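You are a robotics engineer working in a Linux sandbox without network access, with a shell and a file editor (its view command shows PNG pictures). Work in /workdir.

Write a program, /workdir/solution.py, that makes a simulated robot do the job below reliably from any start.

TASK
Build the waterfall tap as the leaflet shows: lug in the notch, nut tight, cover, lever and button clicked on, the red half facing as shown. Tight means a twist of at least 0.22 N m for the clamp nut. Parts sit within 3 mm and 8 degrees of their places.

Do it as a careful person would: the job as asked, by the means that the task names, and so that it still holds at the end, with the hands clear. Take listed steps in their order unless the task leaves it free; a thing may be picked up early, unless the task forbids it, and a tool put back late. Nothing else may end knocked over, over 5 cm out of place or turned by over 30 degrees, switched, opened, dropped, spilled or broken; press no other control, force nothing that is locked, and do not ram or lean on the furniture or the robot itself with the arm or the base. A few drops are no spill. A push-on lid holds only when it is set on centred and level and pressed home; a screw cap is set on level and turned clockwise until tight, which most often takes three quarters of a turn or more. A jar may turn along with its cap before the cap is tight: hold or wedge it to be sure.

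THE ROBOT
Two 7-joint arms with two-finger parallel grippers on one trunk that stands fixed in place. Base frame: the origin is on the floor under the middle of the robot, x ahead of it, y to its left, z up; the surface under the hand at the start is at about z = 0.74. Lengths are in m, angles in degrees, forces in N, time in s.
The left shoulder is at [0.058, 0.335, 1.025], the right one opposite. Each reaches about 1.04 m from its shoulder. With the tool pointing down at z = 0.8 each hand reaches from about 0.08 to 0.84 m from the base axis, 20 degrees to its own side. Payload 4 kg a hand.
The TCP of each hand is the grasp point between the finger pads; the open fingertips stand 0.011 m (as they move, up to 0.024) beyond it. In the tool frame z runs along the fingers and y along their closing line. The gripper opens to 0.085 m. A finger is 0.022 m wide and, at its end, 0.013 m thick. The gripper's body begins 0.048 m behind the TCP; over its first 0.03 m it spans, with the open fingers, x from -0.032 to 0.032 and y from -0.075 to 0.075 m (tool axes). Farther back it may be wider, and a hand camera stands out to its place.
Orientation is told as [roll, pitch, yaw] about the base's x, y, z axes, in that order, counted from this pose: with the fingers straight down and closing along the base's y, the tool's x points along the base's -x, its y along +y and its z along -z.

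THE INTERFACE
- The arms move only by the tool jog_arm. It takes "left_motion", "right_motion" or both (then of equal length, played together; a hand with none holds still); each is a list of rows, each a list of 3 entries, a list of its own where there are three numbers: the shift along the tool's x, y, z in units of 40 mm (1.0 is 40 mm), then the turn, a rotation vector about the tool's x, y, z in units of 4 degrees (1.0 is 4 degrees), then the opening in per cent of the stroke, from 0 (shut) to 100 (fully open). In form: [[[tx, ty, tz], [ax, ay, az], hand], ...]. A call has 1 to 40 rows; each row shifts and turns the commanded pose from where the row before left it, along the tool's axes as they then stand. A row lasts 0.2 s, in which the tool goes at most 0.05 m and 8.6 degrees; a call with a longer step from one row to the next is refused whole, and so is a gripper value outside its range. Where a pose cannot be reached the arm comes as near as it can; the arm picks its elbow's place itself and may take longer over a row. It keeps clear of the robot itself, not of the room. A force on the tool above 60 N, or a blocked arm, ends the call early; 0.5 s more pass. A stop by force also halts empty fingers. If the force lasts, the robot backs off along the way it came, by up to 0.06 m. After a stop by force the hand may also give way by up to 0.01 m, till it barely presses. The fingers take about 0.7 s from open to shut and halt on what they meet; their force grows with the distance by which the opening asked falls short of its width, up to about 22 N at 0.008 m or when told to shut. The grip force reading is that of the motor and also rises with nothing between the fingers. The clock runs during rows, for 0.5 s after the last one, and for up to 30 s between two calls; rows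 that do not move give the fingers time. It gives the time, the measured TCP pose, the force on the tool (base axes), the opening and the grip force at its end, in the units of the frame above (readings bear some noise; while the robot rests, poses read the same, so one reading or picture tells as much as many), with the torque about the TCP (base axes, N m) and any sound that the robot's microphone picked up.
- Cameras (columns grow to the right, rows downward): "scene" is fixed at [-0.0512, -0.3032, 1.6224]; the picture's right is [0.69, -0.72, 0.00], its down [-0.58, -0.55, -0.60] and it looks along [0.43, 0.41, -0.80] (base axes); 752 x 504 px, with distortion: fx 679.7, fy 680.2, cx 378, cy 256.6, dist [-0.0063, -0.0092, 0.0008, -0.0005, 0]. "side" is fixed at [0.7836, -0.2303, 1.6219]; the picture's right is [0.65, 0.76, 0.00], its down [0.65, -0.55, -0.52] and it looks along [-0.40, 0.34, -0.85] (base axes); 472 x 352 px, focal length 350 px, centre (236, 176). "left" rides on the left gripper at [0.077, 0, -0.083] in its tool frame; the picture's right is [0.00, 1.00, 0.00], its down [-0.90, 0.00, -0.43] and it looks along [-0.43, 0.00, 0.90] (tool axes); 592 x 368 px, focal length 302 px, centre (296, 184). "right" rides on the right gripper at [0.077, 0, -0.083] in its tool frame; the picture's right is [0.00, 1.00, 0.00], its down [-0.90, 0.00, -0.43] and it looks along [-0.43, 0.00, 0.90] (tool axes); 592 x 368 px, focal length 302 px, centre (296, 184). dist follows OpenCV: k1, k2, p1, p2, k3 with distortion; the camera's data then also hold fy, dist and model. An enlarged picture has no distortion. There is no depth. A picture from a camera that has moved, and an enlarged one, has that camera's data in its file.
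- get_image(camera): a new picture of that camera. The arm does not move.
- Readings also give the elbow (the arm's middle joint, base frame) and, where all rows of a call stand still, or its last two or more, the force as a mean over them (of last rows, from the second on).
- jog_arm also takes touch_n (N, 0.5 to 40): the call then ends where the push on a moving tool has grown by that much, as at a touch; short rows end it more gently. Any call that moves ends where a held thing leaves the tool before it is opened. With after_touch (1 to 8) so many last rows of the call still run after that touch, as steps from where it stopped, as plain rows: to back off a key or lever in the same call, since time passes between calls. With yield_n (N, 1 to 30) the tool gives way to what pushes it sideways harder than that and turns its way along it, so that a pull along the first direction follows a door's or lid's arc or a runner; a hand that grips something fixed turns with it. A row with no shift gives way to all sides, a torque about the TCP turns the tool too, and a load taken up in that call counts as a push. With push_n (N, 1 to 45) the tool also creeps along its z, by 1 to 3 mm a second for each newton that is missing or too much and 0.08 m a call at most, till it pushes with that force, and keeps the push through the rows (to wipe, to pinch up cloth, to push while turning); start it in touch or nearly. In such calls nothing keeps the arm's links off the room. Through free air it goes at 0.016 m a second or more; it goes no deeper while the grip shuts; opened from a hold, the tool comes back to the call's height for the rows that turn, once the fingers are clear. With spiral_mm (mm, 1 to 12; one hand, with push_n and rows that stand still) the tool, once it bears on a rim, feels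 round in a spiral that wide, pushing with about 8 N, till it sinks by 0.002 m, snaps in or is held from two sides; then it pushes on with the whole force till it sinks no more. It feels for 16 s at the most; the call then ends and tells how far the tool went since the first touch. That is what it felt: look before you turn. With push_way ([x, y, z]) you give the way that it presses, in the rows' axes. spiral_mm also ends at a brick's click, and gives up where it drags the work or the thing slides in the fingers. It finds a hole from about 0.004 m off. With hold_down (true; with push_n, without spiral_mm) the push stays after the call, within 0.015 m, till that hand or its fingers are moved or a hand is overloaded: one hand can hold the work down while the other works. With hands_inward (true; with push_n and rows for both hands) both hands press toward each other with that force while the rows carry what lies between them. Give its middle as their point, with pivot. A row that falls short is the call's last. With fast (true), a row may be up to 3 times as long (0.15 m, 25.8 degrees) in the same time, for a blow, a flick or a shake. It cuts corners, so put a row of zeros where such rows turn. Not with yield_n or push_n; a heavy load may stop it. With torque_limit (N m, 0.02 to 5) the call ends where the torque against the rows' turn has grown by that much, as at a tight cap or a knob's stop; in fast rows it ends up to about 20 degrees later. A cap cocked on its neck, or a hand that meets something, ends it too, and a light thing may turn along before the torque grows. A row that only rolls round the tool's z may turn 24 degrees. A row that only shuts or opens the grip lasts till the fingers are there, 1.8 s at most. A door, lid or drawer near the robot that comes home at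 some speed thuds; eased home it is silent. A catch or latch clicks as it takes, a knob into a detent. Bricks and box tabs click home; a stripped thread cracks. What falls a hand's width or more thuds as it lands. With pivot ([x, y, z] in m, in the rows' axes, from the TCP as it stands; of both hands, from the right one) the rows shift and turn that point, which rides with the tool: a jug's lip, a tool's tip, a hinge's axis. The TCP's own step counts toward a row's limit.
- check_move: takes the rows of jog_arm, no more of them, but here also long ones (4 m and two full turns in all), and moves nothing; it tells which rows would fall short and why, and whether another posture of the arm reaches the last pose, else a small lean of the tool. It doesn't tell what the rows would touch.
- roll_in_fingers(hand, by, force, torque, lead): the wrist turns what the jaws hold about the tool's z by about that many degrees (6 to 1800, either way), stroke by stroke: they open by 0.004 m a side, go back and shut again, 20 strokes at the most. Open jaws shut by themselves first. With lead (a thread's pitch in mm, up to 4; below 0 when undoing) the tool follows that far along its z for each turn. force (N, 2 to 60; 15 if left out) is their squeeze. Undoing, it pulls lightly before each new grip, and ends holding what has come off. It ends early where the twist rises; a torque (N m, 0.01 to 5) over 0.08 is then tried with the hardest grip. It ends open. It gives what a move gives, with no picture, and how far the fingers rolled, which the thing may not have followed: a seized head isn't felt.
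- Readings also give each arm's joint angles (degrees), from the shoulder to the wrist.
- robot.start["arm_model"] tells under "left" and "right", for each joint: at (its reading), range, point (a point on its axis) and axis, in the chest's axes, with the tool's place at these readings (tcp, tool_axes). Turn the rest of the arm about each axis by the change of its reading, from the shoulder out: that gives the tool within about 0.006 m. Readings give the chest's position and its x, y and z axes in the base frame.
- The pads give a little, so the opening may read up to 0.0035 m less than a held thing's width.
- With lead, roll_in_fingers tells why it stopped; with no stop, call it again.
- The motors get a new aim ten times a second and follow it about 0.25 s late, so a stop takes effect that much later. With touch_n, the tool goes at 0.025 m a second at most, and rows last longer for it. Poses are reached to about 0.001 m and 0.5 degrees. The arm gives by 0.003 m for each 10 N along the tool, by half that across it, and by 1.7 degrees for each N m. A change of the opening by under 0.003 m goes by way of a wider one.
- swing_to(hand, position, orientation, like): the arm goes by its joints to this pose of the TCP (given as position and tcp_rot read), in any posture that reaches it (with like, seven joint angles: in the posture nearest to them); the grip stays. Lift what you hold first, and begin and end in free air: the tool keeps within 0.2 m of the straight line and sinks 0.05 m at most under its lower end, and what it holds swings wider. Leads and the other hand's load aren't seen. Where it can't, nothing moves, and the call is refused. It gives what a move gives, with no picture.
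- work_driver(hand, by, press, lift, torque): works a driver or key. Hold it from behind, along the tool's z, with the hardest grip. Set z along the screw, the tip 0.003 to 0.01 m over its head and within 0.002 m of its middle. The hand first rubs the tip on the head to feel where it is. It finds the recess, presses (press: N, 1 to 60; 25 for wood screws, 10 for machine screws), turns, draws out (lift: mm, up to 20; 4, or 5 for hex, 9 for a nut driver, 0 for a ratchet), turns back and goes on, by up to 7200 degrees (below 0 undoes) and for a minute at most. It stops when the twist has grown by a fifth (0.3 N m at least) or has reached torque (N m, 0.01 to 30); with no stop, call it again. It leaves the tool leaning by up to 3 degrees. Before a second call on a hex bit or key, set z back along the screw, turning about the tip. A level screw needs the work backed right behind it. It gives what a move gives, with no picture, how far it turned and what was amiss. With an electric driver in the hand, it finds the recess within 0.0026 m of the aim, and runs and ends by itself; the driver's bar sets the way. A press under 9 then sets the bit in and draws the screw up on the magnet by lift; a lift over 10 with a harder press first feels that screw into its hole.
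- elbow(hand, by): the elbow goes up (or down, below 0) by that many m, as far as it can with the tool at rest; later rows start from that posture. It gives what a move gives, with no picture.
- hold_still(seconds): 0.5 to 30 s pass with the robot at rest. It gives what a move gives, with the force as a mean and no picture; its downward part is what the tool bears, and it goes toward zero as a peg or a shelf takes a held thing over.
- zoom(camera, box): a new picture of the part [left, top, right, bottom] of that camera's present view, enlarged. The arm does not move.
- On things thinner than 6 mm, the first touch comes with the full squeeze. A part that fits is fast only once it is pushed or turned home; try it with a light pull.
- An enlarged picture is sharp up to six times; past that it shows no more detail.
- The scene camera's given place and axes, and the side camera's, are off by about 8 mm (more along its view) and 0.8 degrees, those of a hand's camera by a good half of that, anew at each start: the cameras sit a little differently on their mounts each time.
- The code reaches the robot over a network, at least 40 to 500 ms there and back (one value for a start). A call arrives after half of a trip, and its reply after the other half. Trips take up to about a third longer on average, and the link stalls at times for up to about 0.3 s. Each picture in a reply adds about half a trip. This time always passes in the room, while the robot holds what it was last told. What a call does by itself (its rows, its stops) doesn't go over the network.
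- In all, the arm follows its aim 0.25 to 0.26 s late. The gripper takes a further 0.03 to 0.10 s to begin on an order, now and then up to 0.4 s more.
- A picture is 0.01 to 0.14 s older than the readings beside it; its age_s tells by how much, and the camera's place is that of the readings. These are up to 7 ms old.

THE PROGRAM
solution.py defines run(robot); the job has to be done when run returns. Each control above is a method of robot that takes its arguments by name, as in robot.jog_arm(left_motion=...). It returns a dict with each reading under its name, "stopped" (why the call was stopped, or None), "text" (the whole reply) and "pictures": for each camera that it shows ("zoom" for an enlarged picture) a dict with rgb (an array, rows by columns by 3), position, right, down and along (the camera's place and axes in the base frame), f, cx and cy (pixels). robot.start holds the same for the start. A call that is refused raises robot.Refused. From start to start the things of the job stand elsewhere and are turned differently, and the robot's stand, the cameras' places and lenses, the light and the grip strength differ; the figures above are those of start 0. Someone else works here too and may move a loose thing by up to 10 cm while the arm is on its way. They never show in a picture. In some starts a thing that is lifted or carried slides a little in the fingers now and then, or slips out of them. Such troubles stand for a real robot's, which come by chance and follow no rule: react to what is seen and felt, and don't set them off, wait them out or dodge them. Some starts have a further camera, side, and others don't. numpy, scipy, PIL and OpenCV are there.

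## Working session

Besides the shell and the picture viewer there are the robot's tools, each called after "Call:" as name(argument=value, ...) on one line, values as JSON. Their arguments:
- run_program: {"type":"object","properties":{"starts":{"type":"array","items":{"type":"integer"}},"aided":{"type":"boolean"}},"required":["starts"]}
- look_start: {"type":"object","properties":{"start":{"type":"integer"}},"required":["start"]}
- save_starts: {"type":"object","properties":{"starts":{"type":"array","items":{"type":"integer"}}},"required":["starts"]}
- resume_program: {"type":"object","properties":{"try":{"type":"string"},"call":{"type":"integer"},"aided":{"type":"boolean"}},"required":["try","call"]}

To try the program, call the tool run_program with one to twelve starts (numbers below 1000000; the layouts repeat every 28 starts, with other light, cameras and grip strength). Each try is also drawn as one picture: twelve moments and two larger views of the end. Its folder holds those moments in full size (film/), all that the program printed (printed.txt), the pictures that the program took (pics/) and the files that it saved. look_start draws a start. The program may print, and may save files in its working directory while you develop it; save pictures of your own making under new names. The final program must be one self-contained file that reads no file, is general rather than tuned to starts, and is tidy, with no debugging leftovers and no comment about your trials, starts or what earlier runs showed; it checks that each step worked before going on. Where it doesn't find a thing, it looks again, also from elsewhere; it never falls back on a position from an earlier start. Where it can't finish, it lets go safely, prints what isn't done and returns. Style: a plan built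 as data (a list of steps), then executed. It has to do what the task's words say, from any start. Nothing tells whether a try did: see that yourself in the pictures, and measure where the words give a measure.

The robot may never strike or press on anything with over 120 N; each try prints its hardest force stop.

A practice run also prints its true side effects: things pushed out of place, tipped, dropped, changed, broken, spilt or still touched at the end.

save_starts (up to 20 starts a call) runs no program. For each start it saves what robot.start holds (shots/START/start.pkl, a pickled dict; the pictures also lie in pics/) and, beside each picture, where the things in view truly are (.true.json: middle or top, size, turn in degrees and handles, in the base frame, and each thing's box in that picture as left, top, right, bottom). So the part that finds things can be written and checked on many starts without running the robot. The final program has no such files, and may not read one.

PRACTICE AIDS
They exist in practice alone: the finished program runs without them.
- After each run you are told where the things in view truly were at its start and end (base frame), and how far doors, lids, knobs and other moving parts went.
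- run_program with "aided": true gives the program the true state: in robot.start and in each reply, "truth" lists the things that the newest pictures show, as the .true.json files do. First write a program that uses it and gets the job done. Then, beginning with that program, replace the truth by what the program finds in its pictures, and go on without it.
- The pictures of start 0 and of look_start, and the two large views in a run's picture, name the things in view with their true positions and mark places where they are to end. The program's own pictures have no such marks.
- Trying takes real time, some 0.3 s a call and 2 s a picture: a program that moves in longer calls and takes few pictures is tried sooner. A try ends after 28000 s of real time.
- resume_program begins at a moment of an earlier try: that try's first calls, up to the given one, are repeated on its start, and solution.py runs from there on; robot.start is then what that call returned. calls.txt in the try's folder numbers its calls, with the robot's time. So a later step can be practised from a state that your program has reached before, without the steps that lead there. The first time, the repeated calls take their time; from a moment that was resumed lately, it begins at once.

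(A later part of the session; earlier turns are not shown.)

```bash
cd /workdir; ls; ls src dev; wc -l src/*; cat src/d_parts.py
```

```text
dev
pics
runs
shots
solution.py
src
src_v1
src_v2
src_v3
start0
v
dev:
b.sh
ba0.py
base.py
base2.py
build.py
cal0.npy
cal017.pkl
cal019.pkl
collect1.py
d16.py
ed.py
elb.py
fk.py
h_tip.py
lay.py
layouts.pkl
lib.py
m1.py
m2.py
mont.py
obs019.pkl
p1.py
p2.py
p3.py
p4.py
p5.py
p6.py
p6p.py
plan1.py
plan2.py
probe.py
probe2.py
rect.py
scan.py
scan2.py
seat1.py
show.py
slides.py
t1.py
t16.py
t2.py
t3.py
t4.py
t5.py
t6.py
t7.py
taps.pkl
wit.py

src:
a_shapes.py
b_vision.py
c_arm.py
d_parts.py
e_task.py
y_debug.py
  259 src/a_shapes.py
  307 src/b_vision.py
  232 src/c_arm.py
  193 src/d_parts.py
  604 src/e_task.py
   81 src/y_debug.py
 1676 total


# ---------------------------------------------------------------- the parts and how to hold them

Hold = namedtuple('Hold', 'width band spins')
Hold.__doc__ = """The fingers shut to `width` on a band of heights, at any of these turns about the part's z."""

Rest = namedtuple('Rest', 'solids yaws match holds tilt pose', defaults=[(), 0, pose()])
Rest.__doc__ = """A way in which a thing rests on the table, with its z `tilt` degrees off the vertical.
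It is sought at these yaws and counts as found from a likeness of `match`."""

Seat = namedtuple('Seat', 'poses entry clicks keyed short', defaults=[False, False, 0.0])
Seat.__doc__ = """Poses in which a part may be let go, `short` of the bottom; it first meets the seat `entry` higher.
On a keyed seat it matters which way the part faces."""

Move = namedtuple('Move', 'cost arm hold opening pick goal seat')

ALL_ROUND = range(0, 360, 15)
FINE_YAWS = range(0, 360, 6)
LEVEL, CROSSWISE, LEVER_SPINS = (0, 180), (90, 270), (0, 25, 155, 180, 205, 335)


def tilted(tilt, middle, height):
    """A part tilted about its y, with the point `middle` of its axis this high over the origin."""
    return pose(height * Z, tilt * Y) @ pose(-middle * Z)


def on_tap(at, yaws):
    return [pose(at, yaw * Z) for yaw in yaws]


RESTS = {
    'nut': [Rest(NUT, [0], 0.76, [Hold(44.6, (4, 15), ALL_ROUND)]),
            Rest(NUT, FINE_YAWS, 0.6, [Hold(44.6, (0, 9), LEVEL)], 90, tilted(90, 8, 22.3)),
            Rest(NUT, [0], 0.7, [Hold(44.6, (0, 12), ALL_ROUND)], 180, tilted(180, 16.1, 0))],
    'lever': [Rest(LEVER, FINE_YAWS, 0.46, [Hold(44, (5, 22), LEVER_SPINS), Hold(44, (13, 22), LEVER_SPINS)]),
              Rest(LEVER, FINE_YAWS, 0.46, [Hold(44, (0, 10), LEVER_SPINS)], 180, tilted(180, 24.1, 0))],
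    'stand': [Rest(STAND, [0], 0.5)],
    'cover': [Rest(COVER, [0], 0.48, [Hold(50, (4, 16), ALL_ROUND)]),
              Rest(COVER, FINE_YAWS, 0.45, [Hold(50, (0, 9), LEVEL)], 90, tilted(90, 10, 25)),
              Rest(COVER, [0], 0.45, [Hold(50, (0, 12), ALL_ROUND)], 180, tilted(180, 24.7, 0))],
    'cartridge': [Rest(CARTRIDGE, range(0, 360, 12), 0.48, [Hold(21, (44, 57), ALL_ROUND)]),
                  Rest(LYING_CARTRIDGE, FINE_YAWS, 0.45, [Hold(30, (4, 28), LEVEL)], 90, tilted(90, 25, 15))],
    'button': [Rest(BUTTON, range(0, 360, 12), 0.44, [Hold(19, (7, 14), ALL_ROUND)]),
               Rest(BUTTON, range(0, 360, 12), 0.4, [Hold(12.6, (0, 5), LEVEL)], 90, tilted(90, 8, 9.5)),
               Rest(BUTTON, [0], 0.4, [Hold(12.6, (0, 5), ALL_ROUND)], 180, tilted(180, 14.8, 0))],
    'comb': [Rest(COMB, range(0, 180, 10), 0.46, [Hold(12, (16, 27), CROSSWISE), Hold(32, (16.5, 27), LEVEL)]),
             Rest(COMB, FINE_YAWS, 0.45, [Hold(32, (0, 13), LEVEL)], 90, tilted(90, 13.5, 6)),
             Rest(COMB, FINE_YAWS, 0.45, [Hold(12, (0, 13), CROSSWISE)], 90, tilted(90, 13.5, 16) @ pose(turn=90 * Z)),
             Rest(COMB, range(0, 180, 10), 0.45, [Hold(32, (0, 13), LEVEL)], 180, tilted(180, 27, 0))],
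    'rod': [Rest(ROD, [0], 0.45, [Hold(14, (77, 90), ALL_ROUND)]),
            Rest(ROD, range(0, 360, 3), 0.4, [Hold(6, (44, 66), LEVEL)], 90, tilted(87, 50, 5.6))],
}
SEATS = {
    'comb': Seat(on_tap((75, 0, 62), LEVEL), 14),
    'cartridge': Seat(on_tap(76 * Z, [0]), 40, keyed=True),
    'nut': Seat(on_tap(111 * Z, ALL_ROUND), 10),
    'cover': Seat(on_tap(104 * Z, ALL_ROUND), 18, clicks=True),
    'lever': Seat(on_tap(133 * Z, [0]), 15, clicks=True, keyed=True),
    'button': Seat(on_tap(151 * Z, [0]), 6, clicks=True, keyed=True),
    'rod': Seat(on_tap((-42, 0, 14), ALL_ROUND), 39),
}
ROD_IN_STAND = pose(4 * Z)
ROD_RELEASES = (0.0, 20.0, 28.0)
NUT_TRAVEL, NUT_TORQUE = 6.0, 0.3
PAD_HALF_WIDTH = 11.0
FINGER_PLAYS = (16.0, 8.0)
PITCHES = (0, 12, 24, 32, 42, 52, 90, 102, 114, 126, 138, 156, 168, 180)
OVERLAPS = (-13, -10, -7, -4, -1, 2, 4, 6, 8, 11, 14, 17)
MOST_LEAN = 52
HOVER = 70.0


def grasps(hold, tilt):
    """Tool poses, with their costs, on a part that rests at this tilt.
    The fingers close along its y, and a corner of the pads is at an end of the band."""
    reach, band = finger_reach(hold.width), np.outer(np.linspace(*hold.band, 25), Z)
    for pitch, side, across in product(PITCHES, (1, -1), OVERLAPS):
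        if abs(pitch - tilt) > MOST_LEAN or side < 0 and pitch in LEVEL:
            continue
        upper = 1 if pitch < 90 else -1
        corner = side * upper * PAD_HALF_WIDTH, 0, reach
        grasp = tool_pose((-side * across, 0, hold.band[upper < 0]), 0, -side * pitch * Y) @ pose(np.negative(corner))
        x, _, z = carry(inverse(grasp), band).T
        covered = (np.abs(x) < PAD_HALF_WIDTH + 0.1) & (z < reach + 0.1)
        length = covered.mean() * np.ptp(hold.band)
        if length > 3.5 and (abs(x[covered].mean()) < 7 or 20 < pitch < 160):
            off_middle = abs(across - 11) / 6 if tilt == 90 else abs(x[covered].mean()) / (4 + abs(pitch - tilt) / 4)
            yield abs(pitch - tilt) / 10 + 2.5 * (1 - covered.mean()) + off_middle + 0.3 * (side * pitch > 0), grasp


def room_between(one, other):
    """The least distance between two hands that come to the same part, open or shut."""
    gaps = product((one.hold.width, one.opening), (other.hold.width, other.opening), (0, 20))
    return min(Body(hand_solids(first), one.pick).distance(carry(other.pick @ pose(-back * Z), hand_skin(second))).min()
               for first, second, back in gaps)


def meetings(give, take, spot):
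    """Poses of a part at this spot in the air, with their costs, at which two hands hold it from either side."""
    axis = Rotation.align_vectors(give.pick[:3, 2] - take.pick[:3, 2], Z)[0].as_rotvec(degrees=True)
    for slope, swing, roll in product((90, 65, 115, 45, 135), (0, 25, -25), range(0, 360, 30)):
        place = tool_pose(spot, roll, -give.arm.outward * slope * heading(swing)) @ inverse(pose(take.pick[:3, 3], axis))
        tools = [(move.arm, place @ move.pick @ pose(-back * Z)) for move in (give, take) for back in (0, HOVER)]
        leans = np.array([angle_between(tool[:3, 2], -Z) for _, tool in tools])
        if leans.max() < 97:
            yield sum(arm.strain(tool) for arm, tool in tools) / 2 + np.ptp(leans) / 60 + abs(swing) / 50, place


def way_out(tool, lift):
    """From a grasp straight up by `lift`, then back along the fingers."""
    return [tool, raised(tool, lift), raised(tool, lift) @ pose(-HOVER * Z)]


@lru_cache
def hand_skin(gap):
    solids = hand_solids(gap)
    return np.vstack([Body(solids[:10], pose()).skin(4), Body(solids[10:], pose()).skin(10)])


def both_ways(most, step):
    return np.arange(-most, most + step / 2, step)


class Clutter:
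    """Everything that a hand must keep clear of, as points."""

    def __init__(self, bodies):
        self.bodies = bodies
        skins = [body.skin(12 if body.solids is LEAFLET else 4) for body in bodies]
        self.tree = cKDTree(np.vstack(skins))
        self.owners = np.repeat(np.arange(len(bodies)), [len(skin) for skin in skins])

    def room(self, tool, hand):
        """The distance of the hand's skin from the nearest thing, up to 12 mm."""
        skin = carry(tool, hand)
        far, nearest = self.tree.query(skin, distance_upper_bound=14)
        near = far < min(14, far.min() + 4)
        return min([12, *(self.bodies[i].distance(skin[near]).min() for i in set(self.owners[nearest[near]]))])

    def crowding(self, tool, lift, hand):
        """A cost for the hand's way to and from this pose, infinite where it would touch a thing or the table."""
        _, lifted, hover = way_out(tool, lift)
        way = [raised(tool, 6), lifted, lifted @ pose(-HOVER / 3 * Z), lifted @ pose(-HOVER / 1.5 * Z), hover]
        if carry(tool, hand)[:, 2].min() < 1.9 or self.room(tool, hand) < 0.7:
            return np.inf
        room = min(self.room(place, hand) for place in way)
        return np.inf if room < 2.5 else 4 * ramp(room, 6.5, 2.5) ** 2 + ramp(room, 12, 6)

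    def hidden(self, points, tool):
        """The share of these points that the camera can't see from this tool pose."""
        return 1 - in_sight(points, carry(tool, CAMERA_PLACE), self.bodies).mean()


class Load:
    """A part in the fingers. `held` is its pose in the tool's frame, `home` a pose at which it can be put back."""

    def __init__(self, name, rest, move, place, home):
        self.name, self.rest, self.move, self.home, self.arm = name, rest, move, home, move.arm
        self.held = self.taken = inverse(move.arm.tool) @ place
        self.slip = np.zeros(4)

    @property
    def place(self):
        return self.arm.tool @ self.held

    @property
    def body(self):
        return Body(self.rest.solids, self.place)

    def tool_for(self, goal, above=0.0):
        return raised(goal, above) @ inverse(self.held)

    def track(self, views, others):
        """Measures how the part lies in the fingers, in which it may slide down and the rod may swing.
        The first view is the holding hand's own."""
        solids, tool = self.rest.solids, self.arm.tool
        pinch = carry(tool @ self.taken, np.mean(self.move.hold.band) * Z)
        swing = 16.0 if self.name == 'rod' else 0.0

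        def model(slip):
            return pose(slip[0] * tool[:3, 1] + slip[1] * Z) @ about(pinch, tool[:3, :2] @ slip[2:]) @ tool @ self.taken

        slips = np.array(list(product(both_ways(1.5, 0.5), np.arange(-12, 1.3, 0.6), [0], both_ways(swing, 0.5))))
        changes = np.abs(slips - self.slip).sum(1)
        slips = slips[changes.argsort()]
        self.slip = slips[np.argmax(scan(views, solids, [model(slip) for slip in slips], others) - 0.004 * np.sort(changes))]
        seen = fit(views if swing else views[:1], solids, lambda change: model(self.slip + change),
                   (0.5, 0.5, 0.01 + swing / 60, 0.01 + swing / 16), others, slack=0.5, spacing=0.8)
        show_load(self, views, seen, others, self.slip)  #DBG
        if likeness(views, Body(solids, seen), others) < 0.5 * self.rest.match:
            raise Setback(f'the {self.name} is not seen in the fingers')
        self.held = inverse(tool) @ seen
```

```bash
cd /workdir; cat src/e_task.py
```

```text
# ---------------------------------------------------------------- the job

class Job:
    """The robot at the table, and what it knows: `things` holds every thing where it was last seen."""

    def __init__(self, robot):
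        self.robot = robot
        self.arms = [Arm(robot, side) for side in ('left', 'right')]
        self.things, self.rests = {}, {}
        self.parked, self.handled, self.clicked, self.fitted = set(), set(), set(), set()
        self.views, self.load = [], None

    @property
    def tap(self):
        return self.things['tap'].pose

    def others(self, name=None):
        return [body for key, body in self.things.items() if key != name]

    def go(self, arm, goal):
        """Takes a hand, and what it holds, over the things on the table to a pose."""
        loaded = self.load is not None and self.load.arm is arm
        points = hand_skin(STROKE / 4)
        if loaded:
            points = np.vstack([points, Body(self.load.rest.solids, self.load.held).skin(8)])
        hang = max(-(points @ tool[2, :3]).min() for tool in (arm.aim, goal, STRAIGHT_DOWN))
        arm.travel(goal, hang + 22 + max(body.skin(10)[:, 2].max() for body in self.others('leaflet')), loaded)

    # Keeping the arms apart

    def partner(self, arm):
        return self.arms[arm is self.arms[0]]

    def parking(self, arm):
        at = np.array([260, min(self.tap[1, 3], 0) + 310 * arm.outward, 300])
        return tool_pose(at, arm.nearest_yaw(at, yaw_and_lean(arm.aim)[0]))

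    def park(self, arm):
        if arm not in self.parked:
            arm.travel(self.parking(arm), 260)
            self.parked.add(arm)

    def clear_hands(self):
        for arm in sorted(self.arms, key=lambda arm: arm.tool[2, 3]):
            self.park(arm)

    def use(self, arm):
        """Gets the other arm out of this one's way."""
        self.park(self.partner(arm))
        self.parked.discard(arm)
        return arm

    def effort(self, arm, way):
        """What it costs the arm to pass through these poses while the other one is parked."""
        strain = arm.strain(way[0])
        if strain == np.inf:
            return strain
        partner = self.partner(arm)
        return max([strain, *map(arm.strain, way[1:])]) + arm.nearness(way[-1], partner.bones(self.parking(partner)))

    # Finding things

    def survey(self, rows):
        """Pictures straight down with both hands; a row gives x, the middle y, the hands' distance from it and height."""
        tag('survey')  #DBG
        self.parked.clear()
        views = []
        for x, y, spread, height in rows:
            for arm in sorted(self.arms, key=lambda arm: arm.outward * (arm.tool[1, 3] - y)):
                at = np.array([x, y + spread * arm.outward, 0])
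                arm.travel(sighting(at, height, 180, 25.5, -22 * Y), 230)
                views.append(arm.look())
        return views

    def survey_round_tap(self, offset=0.0):
        x, y = self.tap[:2, 3]
        return self.survey([(x + 80 + offset, y, 170 + 2 * offset, 390), (x - 90 + offset, y, 170 + 2 * offset, 350)])

    def find_tap(self):
        for row in ((490, 0, 160, 460), (600, 0, 200, 440), (400, 0, 200, 440)):
            self.views = self.survey([row])
            score, place = max((Chart([view], (525, 0), (275, 300), 135, 3.0).search(Body(TAP, pose()), range(150, 211, 6))[0]
                                for view in self.views), key=lambda found: found[0])
            note('tap', score, place)  #DBG
            if score > 0.17:
                self.things['tap'] = Body(TAP, place)
                self.views += self.survey_round_tap()
                return
        raise Setback('the tap is not in sight')

    def calibrate(self):
        """Measures the tap's place and both cameras' errors together, from six sides with each hand."""
        tag('cal')  #DBG
        target, views = carry(self.tap, (-5, 0, 35)), []
        for arm in self.arms:
            side = unit((self.use(arm).shoulder - target) * [1, 1, 0])
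            for distance, twist, slant, toward, aside in CALIBRATION_VIEWS:
                lean = toward * np.cross(Z, side) + aside * arm.outward * side
                arm.travel(arm.viewpoint(target, distance, twist * arm.outward, slant, lean), 190)
                views.append(arm.look(target, 85))

        def model(values):
            self.arms[0].mount[:], self.arms[1].mount[:] = values[4:10], values[10:]
            return pose(values[:3]) @ self.tap @ pose(turn=values[3] * Z)

        tap = Body(TAP, fit(views, TAP, model, [20, 20, 1, 5] + 2 * [8, 8, 8, 1, 1, 1], slack=16, spacing=1.2))
        note('cal', np.array([likeness([view], tap) for view in views]), tap.pose, self.arms[0].mount, self.arms[1].mount)  #DBG
        if likeness(views, tap) < 0.6:
            raise Setback('the pictures of the tap disagree')
        self.things['tap'] = tap
        self.arms[0].leftmost = self.tap[1, 3] + ROOM_TO_THE_LEFT

    def chart(self, views, middle, span, margin, cell):
        return Chart(views, middle, span, margin, cell, [Body(TAP[5:], self.tap)])

    def find_leaflet(self):
        chart = self.chart(self.views, carry(self.tap, (-210, 0, 0)), (140, 220), 220, 3.0)
        (score, foot), = chart.search(Body(LEAFLET_FOOT, pose()), np.arange(-30, 31, 1.5))
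        note('leaflet', score, foot)  #DBG
        if score < 0.1:
            self.views = self.survey_round_tap(30)
            raise Setback('the leaflet is not in sight')
        self.things['leaflet'] = Body(LEAFLET, foot @ pose(turn=LEAFLET_LEAN * Y))

    def table_chart(self, views):
        return self.chart(views, self.tap[:3, 3], (260, 440), 80, 2.0)

    def vacant(self, chart, name, floor):
        """The chart's cells at which a thing may rest on this floor: the table, or the tap's plate."""
        cells = np.dstack([chart.grid, np.full(chart.grid.shape[:2], floor + 12.0)])
        free = np.min([body.distance(cells) for body in self.others(name)], axis=0) > 4
        behind = carry(inverse(self.things['leaflet'].pose), cells)
        free &= (behind[..., 0] < 0) | (np.abs(behind[..., 1]) > 225)
        return free & (Body(TAP[:1], self.tap).distance(cells - (floor + 5) * Z) < 0) if floor else free

    def look_round(self, body, others):
        """Two close views of a body, from different sides that leave it in plain sight."""
        middle, radius = body.ball()
        clutter, choices = Clutter(others), []
        for arm in self.arms:
            tools = [arm.viewpoint(middle, 260, twist, 18) for twist in range(-140, 141, 20)]
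            choices.append((np.array([self.effort(arm, [tool]) + 0.08 * (arm in self.parked) for tool in tools]), tools, arm))
        costs, tools, arm = min(choices, key=lambda choice: np.sort(choice[0])[:8].mean())
        hand = hand_skin(self.use(arm).opening)
        costs += [6 * clutter.hidden(body.skin(6), tool) + 12 - clutter.room(tool, hand) for tool in tools]
        views = []
        for _ in range(2 if np.isfinite(costs).any() else 0):
            best = tools[np.argmin(costs + [abs(arm.twist(tool) - arm.twist(arm.aim)) / 300 for tool in tools])]
            self.go(arm, best)
            views.append(arm.look(middle, radius + 16))
            costs += [3 * ramp(angle_between(tool[:3, 0], best[:3, 0]), 130, 0) for tool in tools]
        return views

    def measure(self, name, rest, views, place, slack):
        """How far the likeness of a thing that rests near this place passes its match, and the thing as seen."""
        others, middle = self.others(name), (place @ inverse(rest.pose))[:3, 3]
        if name == 'rod' and not rest.tilt:
            model, spreads = lambda v: place @ pose([*v[:2], 0]) @ about(15 * Z, [*v[2:], 0]), (0.3, 0.3, 3, 3)
        else:
            model, spreads = lambda v: pose([*v[:2], 0]) @ about(middle, v[2] * Z) @ place, (3, 3, 8 if len(rest.yaws) > 1 else 0.01)
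        body = Body(rest.solids, fit(views, rest.solids, model, spreads, others, slack, spacing=1.0))
        score = likeness(views, body, others)
        show_measure(name, views, body, others, score)  #DBG
        return score - rest.match, body

    def identify(self, name, rests, guess, floor=0.0):
        """Looks closely at a body's place and tells whether the thing lies there in any of these rests."""
        views = self.look_round(guess, self.others(name))
        if not views:
            return False
        middle, span = (guess.ball()[0], 24) if rests[-1].tilt else (guess.pose[:3, 3], 12)
        chart, found = self.chart(views, middle, span, 80, 0.8), []
        for rest in rests:
            (_, place), = chart.search(Body(rest.solids, raised(rest.pose, floor)), rest.yaws)
            found.append((*self.measure(name, rest, views, place, 2.0), rest))
        margin, body, rest = max(found, key=lambda entry: entry[0])
        if margin > 0:
            self.things[name], self.rests[name] = body, rest
            if name == 'stand':
                self.see_rod(views)
        return margin > 0

    def see_rod(self, views):
        rest = RESTS['rod'][0]
        margin, body = self.measure('rod', rest, views, self.things['stand'].pose @ ROD_IN_STAND, 5.0)
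        if margin > 0:
            self.things['rod'], self.rests['rod'] = body, rest

    def locate(self, name, chart, rests, floors):
        """Looks closely at the likeliest places of a thing on the chart till one of them holds it."""
        tag('find ' + name)  #DBG
        guesses = [(score, Body(rest.solids, place), floor) for rest in rests for floor in floors
                   for score, place in chart.search(Body(rest.solids, raised(rest.pose, floor)), rest.yaws,
                                                    self.vacant(chart, name, floor), count=3)]
        tried = []
        for _, guess, floor in sorted(guesses, key=lambda entry: -entry[0]):
            middle = guess.ball()[0] * [1, 1, 0] + 3 * floor * Z
            if len(tried) < 2 + len(rests) and all(np.linalg.norm(middle - other) > 20 for other in tried):
                tried.append(middle)
                if self.identify(name, rests, guess, floor):
                    return True
        return False

    def find(self, name):
        """Seeks a thing in new pictures of the whole table, however it may lie."""
        for offset in (0, 40, -30):
            chart = self.table_chart(self.survey_round_tap(offset))
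            rests = RESTS[name]
            if name == 'rod':
                rests = rests[1:]
                self.locate('stand', chart, RESTS['stand'], [0.0])
            if name not in self.things and not self.locate(name, chart, rests, (0.0, PLATE_HEIGHT)) and name in self.handled:
                self.check_seat(name)
            if name in self.things:
                return
        raise Setback(f'the {name} is not in sight')

    def find_parts(self):
        chart = self.table_chart(self.views)
        for name, rests in RESTS.items():
            if name not in self.things and (name == 'rod' or not self.locate(name, chart, rests[:1], [0.0])):
                self.find(name)

    # Planning moves

    def seats_on_tap(self, name):
        """The part's seat; the rod may also be let go early, where the hand can't follow it down."""
        seat = SEATS[name]
        return [seat._replace(poses=[raised(self.tap @ place, short) for place in seat.poses], entry=seat.entry - short, short=short)
                for short in (ROD_RELEASES if name == 'rod' else [0.0])]

    def seated(self, name, sunk=0.0):
        return Body(RESTS[name][0].solids, raised(self.tap @ SEATS[name].poses[0], -sunk))

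    def seats_on_table(self, name, rest):
        """Poses in this rest at the clearest places on the table, those near the part first."""
        spots = carry(self.tap, [(x, y, 0) for x in (-40, 0, 40) for y in (-270, -220, -170, -120, 120, 170, 220, 270)]) * [1, 1, 0]
        clearance = np.min([body.distance(spots + 10 * Z) for body in self.others(name)], axis=0)
        costs = np.linalg.norm(spots - self.things[name].pose[:3, 3], axis=1) / 6 - np.minimum(clearance, 110)
        return [Seat([pose(spot, yaw * Z) @ rest.pose for spot in pair for yaw in range(0, 360, 30)], 16.0)
                for pair in spots[np.argsort(costs)[:6]].reshape(-1, 2, 3)]

    def lift(self, name, place):
        """How far a part must rise from this place before it is free."""
        sunk = place[2, 2] > 0.9 and (name == 'rod' or place[2, 3] > 2 * PLATE_HEIGHT)
        return SEATS[name].entry + 4.0 if sunk else 16.0

    def plan_move(self, name, rest, place, seats, arms):
        """The best arm and grasp with which to take a part from a place, or from the air if that is None,
        to the first of these seats that can be reached; None if there is none."""
        clutter, known = Clutter(self.others(name)), {}

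        def costs_at(tool, lift, opening, watched):
            """The cost for each arm of a visit to this pose."""
            key = opening, *np.round(tool[:3], 2).flat
            if key not in known:
                way = way_out(tool, lift)
                costs = np.array([self.effort(arm, way) for arm in arms])
                if costs.min() < np.inf:
                    costs += clutter.crowding(tool, lift, hand_skin(opening))
                if costs.min() < np.inf and watched:
                    costs += 6 * clutter.hidden(thinned(Body(rest.solids, place).skin(4), 40), way[-1])
                known[key] = costs
            return known[key]

        options = sorted(((cost + rank + (FINGER_PLAYS[0] - play) / 4, hold, hold.width + play, grasp)
                          for rank, hold in enumerate(rest.holds) for cost, grasp in grasps(hold, rest.tilt)
                          for play in FINGER_PLAYS), key=lambda option: option[0])
        best = Move(np.inf, *[None] * 6)
        for seat, (cost, hold, opening, grasp) in product(seats, options):
            if best.arm and (seat is not best.seat or cost + 2.5 > best.cost):
                break
            picks = [pose(turn=spin * Z) @ grasp for spin in hold.spins]
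            for pick in picks:
                taking = cost + (np.ones(len(arms)) if place is None else costs_at(place @ pick, self.lift(name, place), opening, True))
                for goal in seat.poses if taking.min() + 1 < best.cost else ():
                    put = goal @ (pick if seat.keyed else picks[0])
                    totals = taking + costs_at(put, seat.entry, opening, False)
                    if totals.min() < best.cost:
                        best = Move(totals.min(), arms[totals.argmin()], hold, opening, pick, put @ inverse(pick), seat)
        show_move(name, place, best)  #DBG
        return best if best.arm else None

    def plan_handover(self, name, rest, seats):
        """The best way for one hand to pick a part up and for the other to take it on to a seat in this rest:
        both hands' moves and the part's pose as they meet; None if there is none."""
        place, plans = self.things[name].pose, []
< truncated lines 290-297 >
...k, goal=first.goal @ inverse(turn))
                    room = room_between(give, take)
                    if room > 1:
                        cost = give.cost + take.cost + 3 * ramp(room, 6, 1)
                        plans += [(cost + effort, give, take, meeting) for effort, meeting in meetings(give, take, spot) if effort < np.inf]
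        show_handover(name, plans)  #DBG
        return min(plans, key=lambda plan: plan[0])[1:] if plans else None

    # Moving parts

    def pick_up(self, name, move):
        tag('pick ' + name)  #DBG
        arm, rest, lift = self.use(move.arm), self.rests[name], self.lift(name, self.things[name].pose)
        arm.opening = move.opening
        self.go(arm, way_out(self.things[name].pose @ move.pick, lift)[-1])
        expected = self.things.pop(name)
        margin, body = self.measure(name, rest, self.watch([arm], expected), expected.pose, 4.0)
        if margin < -0.05:
            raise Setback(f'the {name} is no longer where it was')
        at, lifted, _ = way_out(body.pose @ move.pick, lift)
        arm.move(lifted, stride=5.0, touch_n=GUARD_FORCE)
        arm.settle(at, finger_reach(move.hold.width) * Z)
        self.grip(name, rest, move, body.pose, body.pose)
        _, lifted, hover = way_out(arm.aim, lift)
        arm.move(lifted, stride=4.0)
        arm.move(hover, stride=15.0)

    def grip(self, name, rest, move, place, home):
        move.arm.set_opening(0)
        if abs(move.arm.gap + 1 - move.hold.width) > 4:
            raise Setback(f'the fingers missed the {name}')
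        self.load = Load(name, rest, move, place, home)
        self.handled.add(name)

    def hand_over(self, name, rest, give, take, meeting):
        self.pick_up(name, give)
        tag('hand over ' + name)  #DBG
        giver, taker = give.arm, take.arm
        giver.travel(self.load.tool_for(meeting), meeting[2, 3], loaded=True)
        place = self.load.place
        self.parked.discard(taker)
        taker.opening = take.opening
        taker.travel(place @ take.pick @ pose(-HOVER * Z), meeting[2, 3], loaded=True)
        show_meeting(self, taker, giver)  #DBG
        taker.settle(place @ take.pick, finger_reach(take.hold.width) * Z)
        self.grip(name, rest, take, place, self.things['stand'].pose @ ROD_IN_STAND if name == 'rod' else take.goal)
        show_meeting(self, taker, giver)  #DBG
        giver.set_opening(give.opening)
        giver.move(giver.aim @ pose(-HOVER * Z), stride=8.0)
        self.park(giver)

    def take(self, name, rest, seats):
        """Takes a part up so that it can go to one of these seats in this rest; tells whether there was a way."""
        if rest is self.rests[name]:
            plan = self.plan_move(name, rest, self.things[name].pose, seats, self.arms)
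            if plan:
                self.pick_up(name, plan)
        else:
            plan = self.plan_handover(name, rest, seats)
            if plan:
                self.hand_over(name, rest, *plan)
        return bool(plan)

    def set_down(self, goal, entry):
        """Carries the load to a pose at which it rests, and lets it go there."""
        load = self.load
        tag('set down ' + load.name)  #DBG
        self.go(self.use(load.arm), load.tool_for(goal, entry + 20))
        load.arm.settle(load.tool_for(goal, entry), load.held[:3, 3])
        load.arm.lower(entry + 4, 3.0, stride=1.5)
        self.let_go(entry)

    def let_go(self, lift):
        move, self.load = self.load.move, None
        move.arm.set_opening(move.opening)
        move.arm.move(*way_out(move.arm.aim, lift)[1:], stride=10.0)

    def relay(self, name):
        """Moves a part to a clear place on the table, and stands it up if it has fallen over."""
        for rest in (RESTS[name][0], self.rests[name]):
            if (rest.tilt or name != 'rod') and self.take(name, rest, self.seats_on_table(name, rest)):
                move = self.load.move
                self.set_down(move.goal, move.seat.entry)
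                if not self.identify(name, RESTS[name][name == 'rod':], Body(rest.solids, move.goal)):
                    self.find(name)
                return
        raise Setback(f'no grasp reaches the {name}')

    def post_witness(self):
        """Brings the free hand's camera to where it sees the load from the side; gives the arms that see it.
        The shiny rod shows well only against the dark plate."""
        holder, body = self.load.arm, self.load.body
        arm, middle = self.partner(holder), body.ball()[0]
        hand, bones, holding = hand_skin(arm.opening), holder.bones(holder.tool), Body(hand_solids(holder.gap), holder.tool)
        clutter, skin = Clutter(self.others() + [holding]), thinned(body.skin(4), 60)
        if self.load.name == 'rod':
            skin = carry(body.pose, np.outer(np.arange(-12, 22, 3), Z))

        def cost(tool):
            effort = arm.strain(tool) + arm.nearness(tool, bones)
            if effort == np.inf or clutter.room(tool, hand) < 12 or holding.distance(carry(tool, hand)).min() < 40:
                return np.inf
            eye = carry(tool, CAMERA_PLACE)
            sight = unit(middle - eye)
            effort += 4 * clutter.hidden(skin, tool) + abs(sight @ holder.tool[:3, 0]) + 2 * abs(sight[2])
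            if self.load.name == 'rod':
                backdrop = eye + (skin - eye) * (eye[2] - PLATE_HEIGHT / 2) / (eye[2] - skin[:, 2:])
                effort += 8 * (Body(TAP[:1], self.tap).distance(backdrop) > 0).mean()
            return effort

        tools = [sighting(middle, distance, side + 180, 22, lean * np.cross(Z, heading(side)))
                 for side in arm.outward * np.arange(60, 151, 15) for lean in (12, 20, 30) for distance in (380, 450)]
        tools += [about(carry(tool, CAMERA_PLACE), -20 * Y) @ tool for tool in tools]
        costs = [cost(tool) for tool in tools]
        note('  witness', min(costs), np.argmin(costs), tools[np.argmin(costs)][:3, 3])  #DBG
        if min(costs) < np.inf:
            self.parked.discard(arm)
            with suppress(Setback):
                arm.travel(tools[np.argmin(costs)], 260)
                return [holder, arm]
        return [holder]

    @staticmethod
    def watch(arms, body):
        middle, radius = body.ball()
        return [arm.look(middle, radius + 10) for arm in arms]

    def track_load(self, watchers):
        arm = self.load.arm
        self.load.track(self.watch(watchers, self.load.body), self.others() + [Body(hand_solids(arm.gap)[:11], arm.tool)])

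    def insert(self):
        """Carries the load over its seat and feels it home; gives the arms that see it there."""
        load = self.load
        arm, goal, seat = load.arm, load.move.goal, load.move.seat
        tag('insert ' + load.name)  #DBG
        self.go(arm, load.tool_for(goal, seat.entry + 15))
        watchers = self.post_witness()
        arm.clicked = False

        def is_home():
            self.track_load(watchers)
            miss = carry(load.place, seat.entry * Z) - carry(goal, seat.entry * Z)
            show_insert(load, miss)  #DBG
            return miss[2] < (3.5 if seat.clicks else 2.5) and np.linalg.norm(miss[:2]) < 5.5

        for _ in range(3):
            for _ in range(2 if load.name == 'rod' else 1):
                self.track_load(watchers)
                arm.settle(load.tool_for(goal, seat.entry + 3), load.held[:3, 3])
            for feel in range(1 if load.name == 'rod' else 3):
                if feel:
                    arm.jog([arm.aim] * 3, push_n=8, spiral_mm=3, push_way=(-arm.aim[2, :3]).tolist())
                arm.lower(load.place[2, 3] - goal[2, 3] + (0 if seat.short else 4), 4.0)
                if seat.clicks and arm.clicked or is_home() and (not seat.clicks or self.press_home(arm)):
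                    return watchers
            arm.move(raised(arm.aim, goal[2, 3] + seat.entry + 12 - load.place[2, 3]), stride=4.0)
        raise Setback(f'the {load.name} does not go in')

    @staticmethod
    def press_home(arm):
        """Presses on the load till it has clicked, and tells whether it has."""
        for force in (8.0, 14.0):
            arm.lower(10, force, stride=1.0)
            if arm.clicked:
                break
        return arm.clicked

    def inspect(self, name, home, views):
        """Seeks a part on or over its seat in these views, and notes it as fitted if it is home."""
        rest, seat, others = RESTS[name][0], SEATS[name], self.others(name)
        places = [raised(home.pose, by) for by in np.r_[0:seat.entry + 3:0.5, -0.5:-3:-0.5]]
        start = places[scan(views, rest.solids, places, others).argmax()]
        spreads = (0.5, 0.5, 1, *[3 if name == 'rod' else 0.3] * 2, 3 if seat.keyed else 0.01)
        body = Body(rest.solids, fit(views, rest.solids, lambda v: start @ pose(v[:3], v[3:]), spreads, others, 1.5, 1.0))
        show_seated(name, views, body, others, home.pose)  #DBG
        if likeness(views, body, others) > rest.match:
            if name in self.clicked if seat.clicks else body.pose[2, 3] < home.pose[2, 3] + 3:
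                self.fitted.add(name)
            self.things[name], self.rests[name] = home if name in self.fitted else body, rest

    def check_seat(self, name, watchers=(), sunk=0.0):
        """Tells whether a part is home, as these arms see it or else from two other sides."""
        tag('seated ' + name)  #DBG
        home = self.seated(name, sunk)
        self.fitted.discard(name)
        if watchers:
            self.inspect(name, home, self.watch(watchers, home))
        if name not in self.fitted:
            self.inspect(name, home, self.look_round(home, self.others(name)))
        return name in self.fitted

    def make_room(self, name, later):
        """Moves a later part aside if no hand could take it once this one is fitted."""
        if later not in self.things:
            self.find(later)
        now, self.things = self.things, {**self.things, name: self.seated(name)}
        move = self.plan_move(later, self.rests[later], now[later].pose, self.seats_on_tap(later), self.arms)
        self.things = now
        if not move:
            self.relay(later)

    def fetch(self, name):
        """Gets a part into a hand that can fit it. What has fallen over is first stood up on the table, bar the rod."""
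        for _ in range(RELAYS):
            if (name == 'rod' or not self.rests[name].tilt) and self.take(name, RESTS[name][0], self.seats_on_tap(name)):
                return
            self.relay(name)
        raise Setback(f'no grasp takes the {name} to its seat')

    def fit_part(self, name):
        if self.load is None and name not in self.things:
            self.find(name)
        if name in self.fitted:
            return
        if self.load is None:
            self.fetch(name)
        watchers, move = self.insert(), self.load.move
        if move.arm.clicked:
            self.clicked.add(name)
        self.let_go(move.seat.entry)
        if not self.check_seat(name, watchers):
            raise Setback(f'the {name} is not on its seat')

    def tighten_nut(self):
        tag('tighten')  #DBG
        nut, hold = self.things['nut'], RESTS['nut'][0].holds[0]
        at = carry(nut.pose, (hold.band[0] + finger_reach(hold.width)) * Z)
        arm = self.use(min(self.arms, key=lambda a: np.linalg.norm(a.shoulder - at) + 40 * (a in self.parked)))
        tool = tool_pose(at, arm.easy_yaw(tool_pose(at, 0)))
        arm.opening = hold.width + FINGER_PLAYS[0]
        self.go(arm, raised(tool, 30))
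        arm.settle(tool, 20 * Z)
        for _ in range(4):
            arm.read(self.robot.roll_in_fingers(hand=arm.side, by=1800, force=22, torque=NUT_TORQUE, lead=1.5))
            print(arm.reply['text'][:100].split('\n')[0], arm.reply['stopped'], arm.tool[:3, 3] - at)  #DBG
            tight = 'rose to the torque' in arm.reply['text']
            if tight:
                break
        arm.aim, arm.opening = arm.tool, arm.gap
        arm.move(raised(arm.aim, 70), stride=15.0)
        if not self.check_seat('nut', [arm], NUT_TRAVEL) or not tight:
            raise Setback('the nut is not tight')

    def recover(self, giving_up):
        """Brings the hands back to a state from which a step can begin. A part is put back, but the rod,
        for which that is as hard as fitting it, stays in the hand for the next attempt."""
        tag('recover')  #DBG
        load = self.load
        if load and load.arm.gap < load.move.hold.width - 4:
            self.load = None
        for arm in self.arms:
            if arm not in self.parked and not (self.load and arm is load.arm):
                with suppress(Setback):
                    arm.set_opening(max(arm.gap + FINGER_PLAYS[1], 20))
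                    arm.move(*way_out(arm.aim, 16 if arm.tool[2, 3] < 230 else 0)[1:], stride=10.0)
        if self.load and (giving_up or load.name != 'rod' or load.rest.tilt):
            with suppress(Setback):
                self.set_down(load.home, self.lift(load.name, load.home))


CALIBRATION_VIEWS = [(270, -125, 17, 0, 0), (300, -60, 20, 22, 12), (390, 0, 14, 0, 0), (290, 60, 28, 0, -16), (260, 125, 17, 0, 0),
                     (400, 130, 22, 10, 24)]

Step = namedtuple('Step', 'title action arguments', defaults=[()])
PLAN = [
    Step('find the tap', Job.find_tap),
    Step('measure the tap and the cameras', Job.calibrate),
    Step('find the leaflet', Job.find_leaflet),
    Step('find the parts', Job.find_parts),
    Step('set the comb into the spout', Job.fit_part, ['comb']),
    Step('set the cartridge in, lug in the notch', Job.fit_part, ['cartridge']),
    Step('set the nut on', Job.fit_part, ['nut']),
    Step('tighten the nut', Job.tighten_nut),
    Step('click the cover on', Job.fit_part, ['cover']),
    Step('keep the button within reach', Job.make_room, ['lever', 'button']),
    Step('click the lever on', Job.fit_part, ['lever']),
    Step('click the button in, red half to the left', Job.fit_part, ['button']),
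    Step('set the rod into its guide', Job.fit_part, ['rod']),
    Step('take the hands clear', Job.clear_hands),
]
ATTEMPTS = 5
RELAYS = 4
ROOM_TO_THE_LEFT = 450.0


def perform(job, step):
    """Does one step, trying again after a setback, and tells whether it worked."""
    for attempt in range(1, ATTEMPTS + 1):
        try:
            step.action(job, *step.arguments)
            return True
        except (Setback, job.robot.Refused) as setback:
            print(f'Could not {step.title}: {setback}')
            job.recover(giving_up=attempt == ATTEMPTS)
            if 'not in sight' in str(setback) or 'no grasp' in str(setback): break  #DBG
    return False


def run(robot):
    job = Job(robot)
    DBG['job'] = job  #DBG
    for number, step in enumerate(PLAN):
        if not perform(job, step):
            with suppress(Setback):
                job.clear_hands()
            print('Not done:', '; '.join(left.title for left in PLAN[number:]))
            return
```

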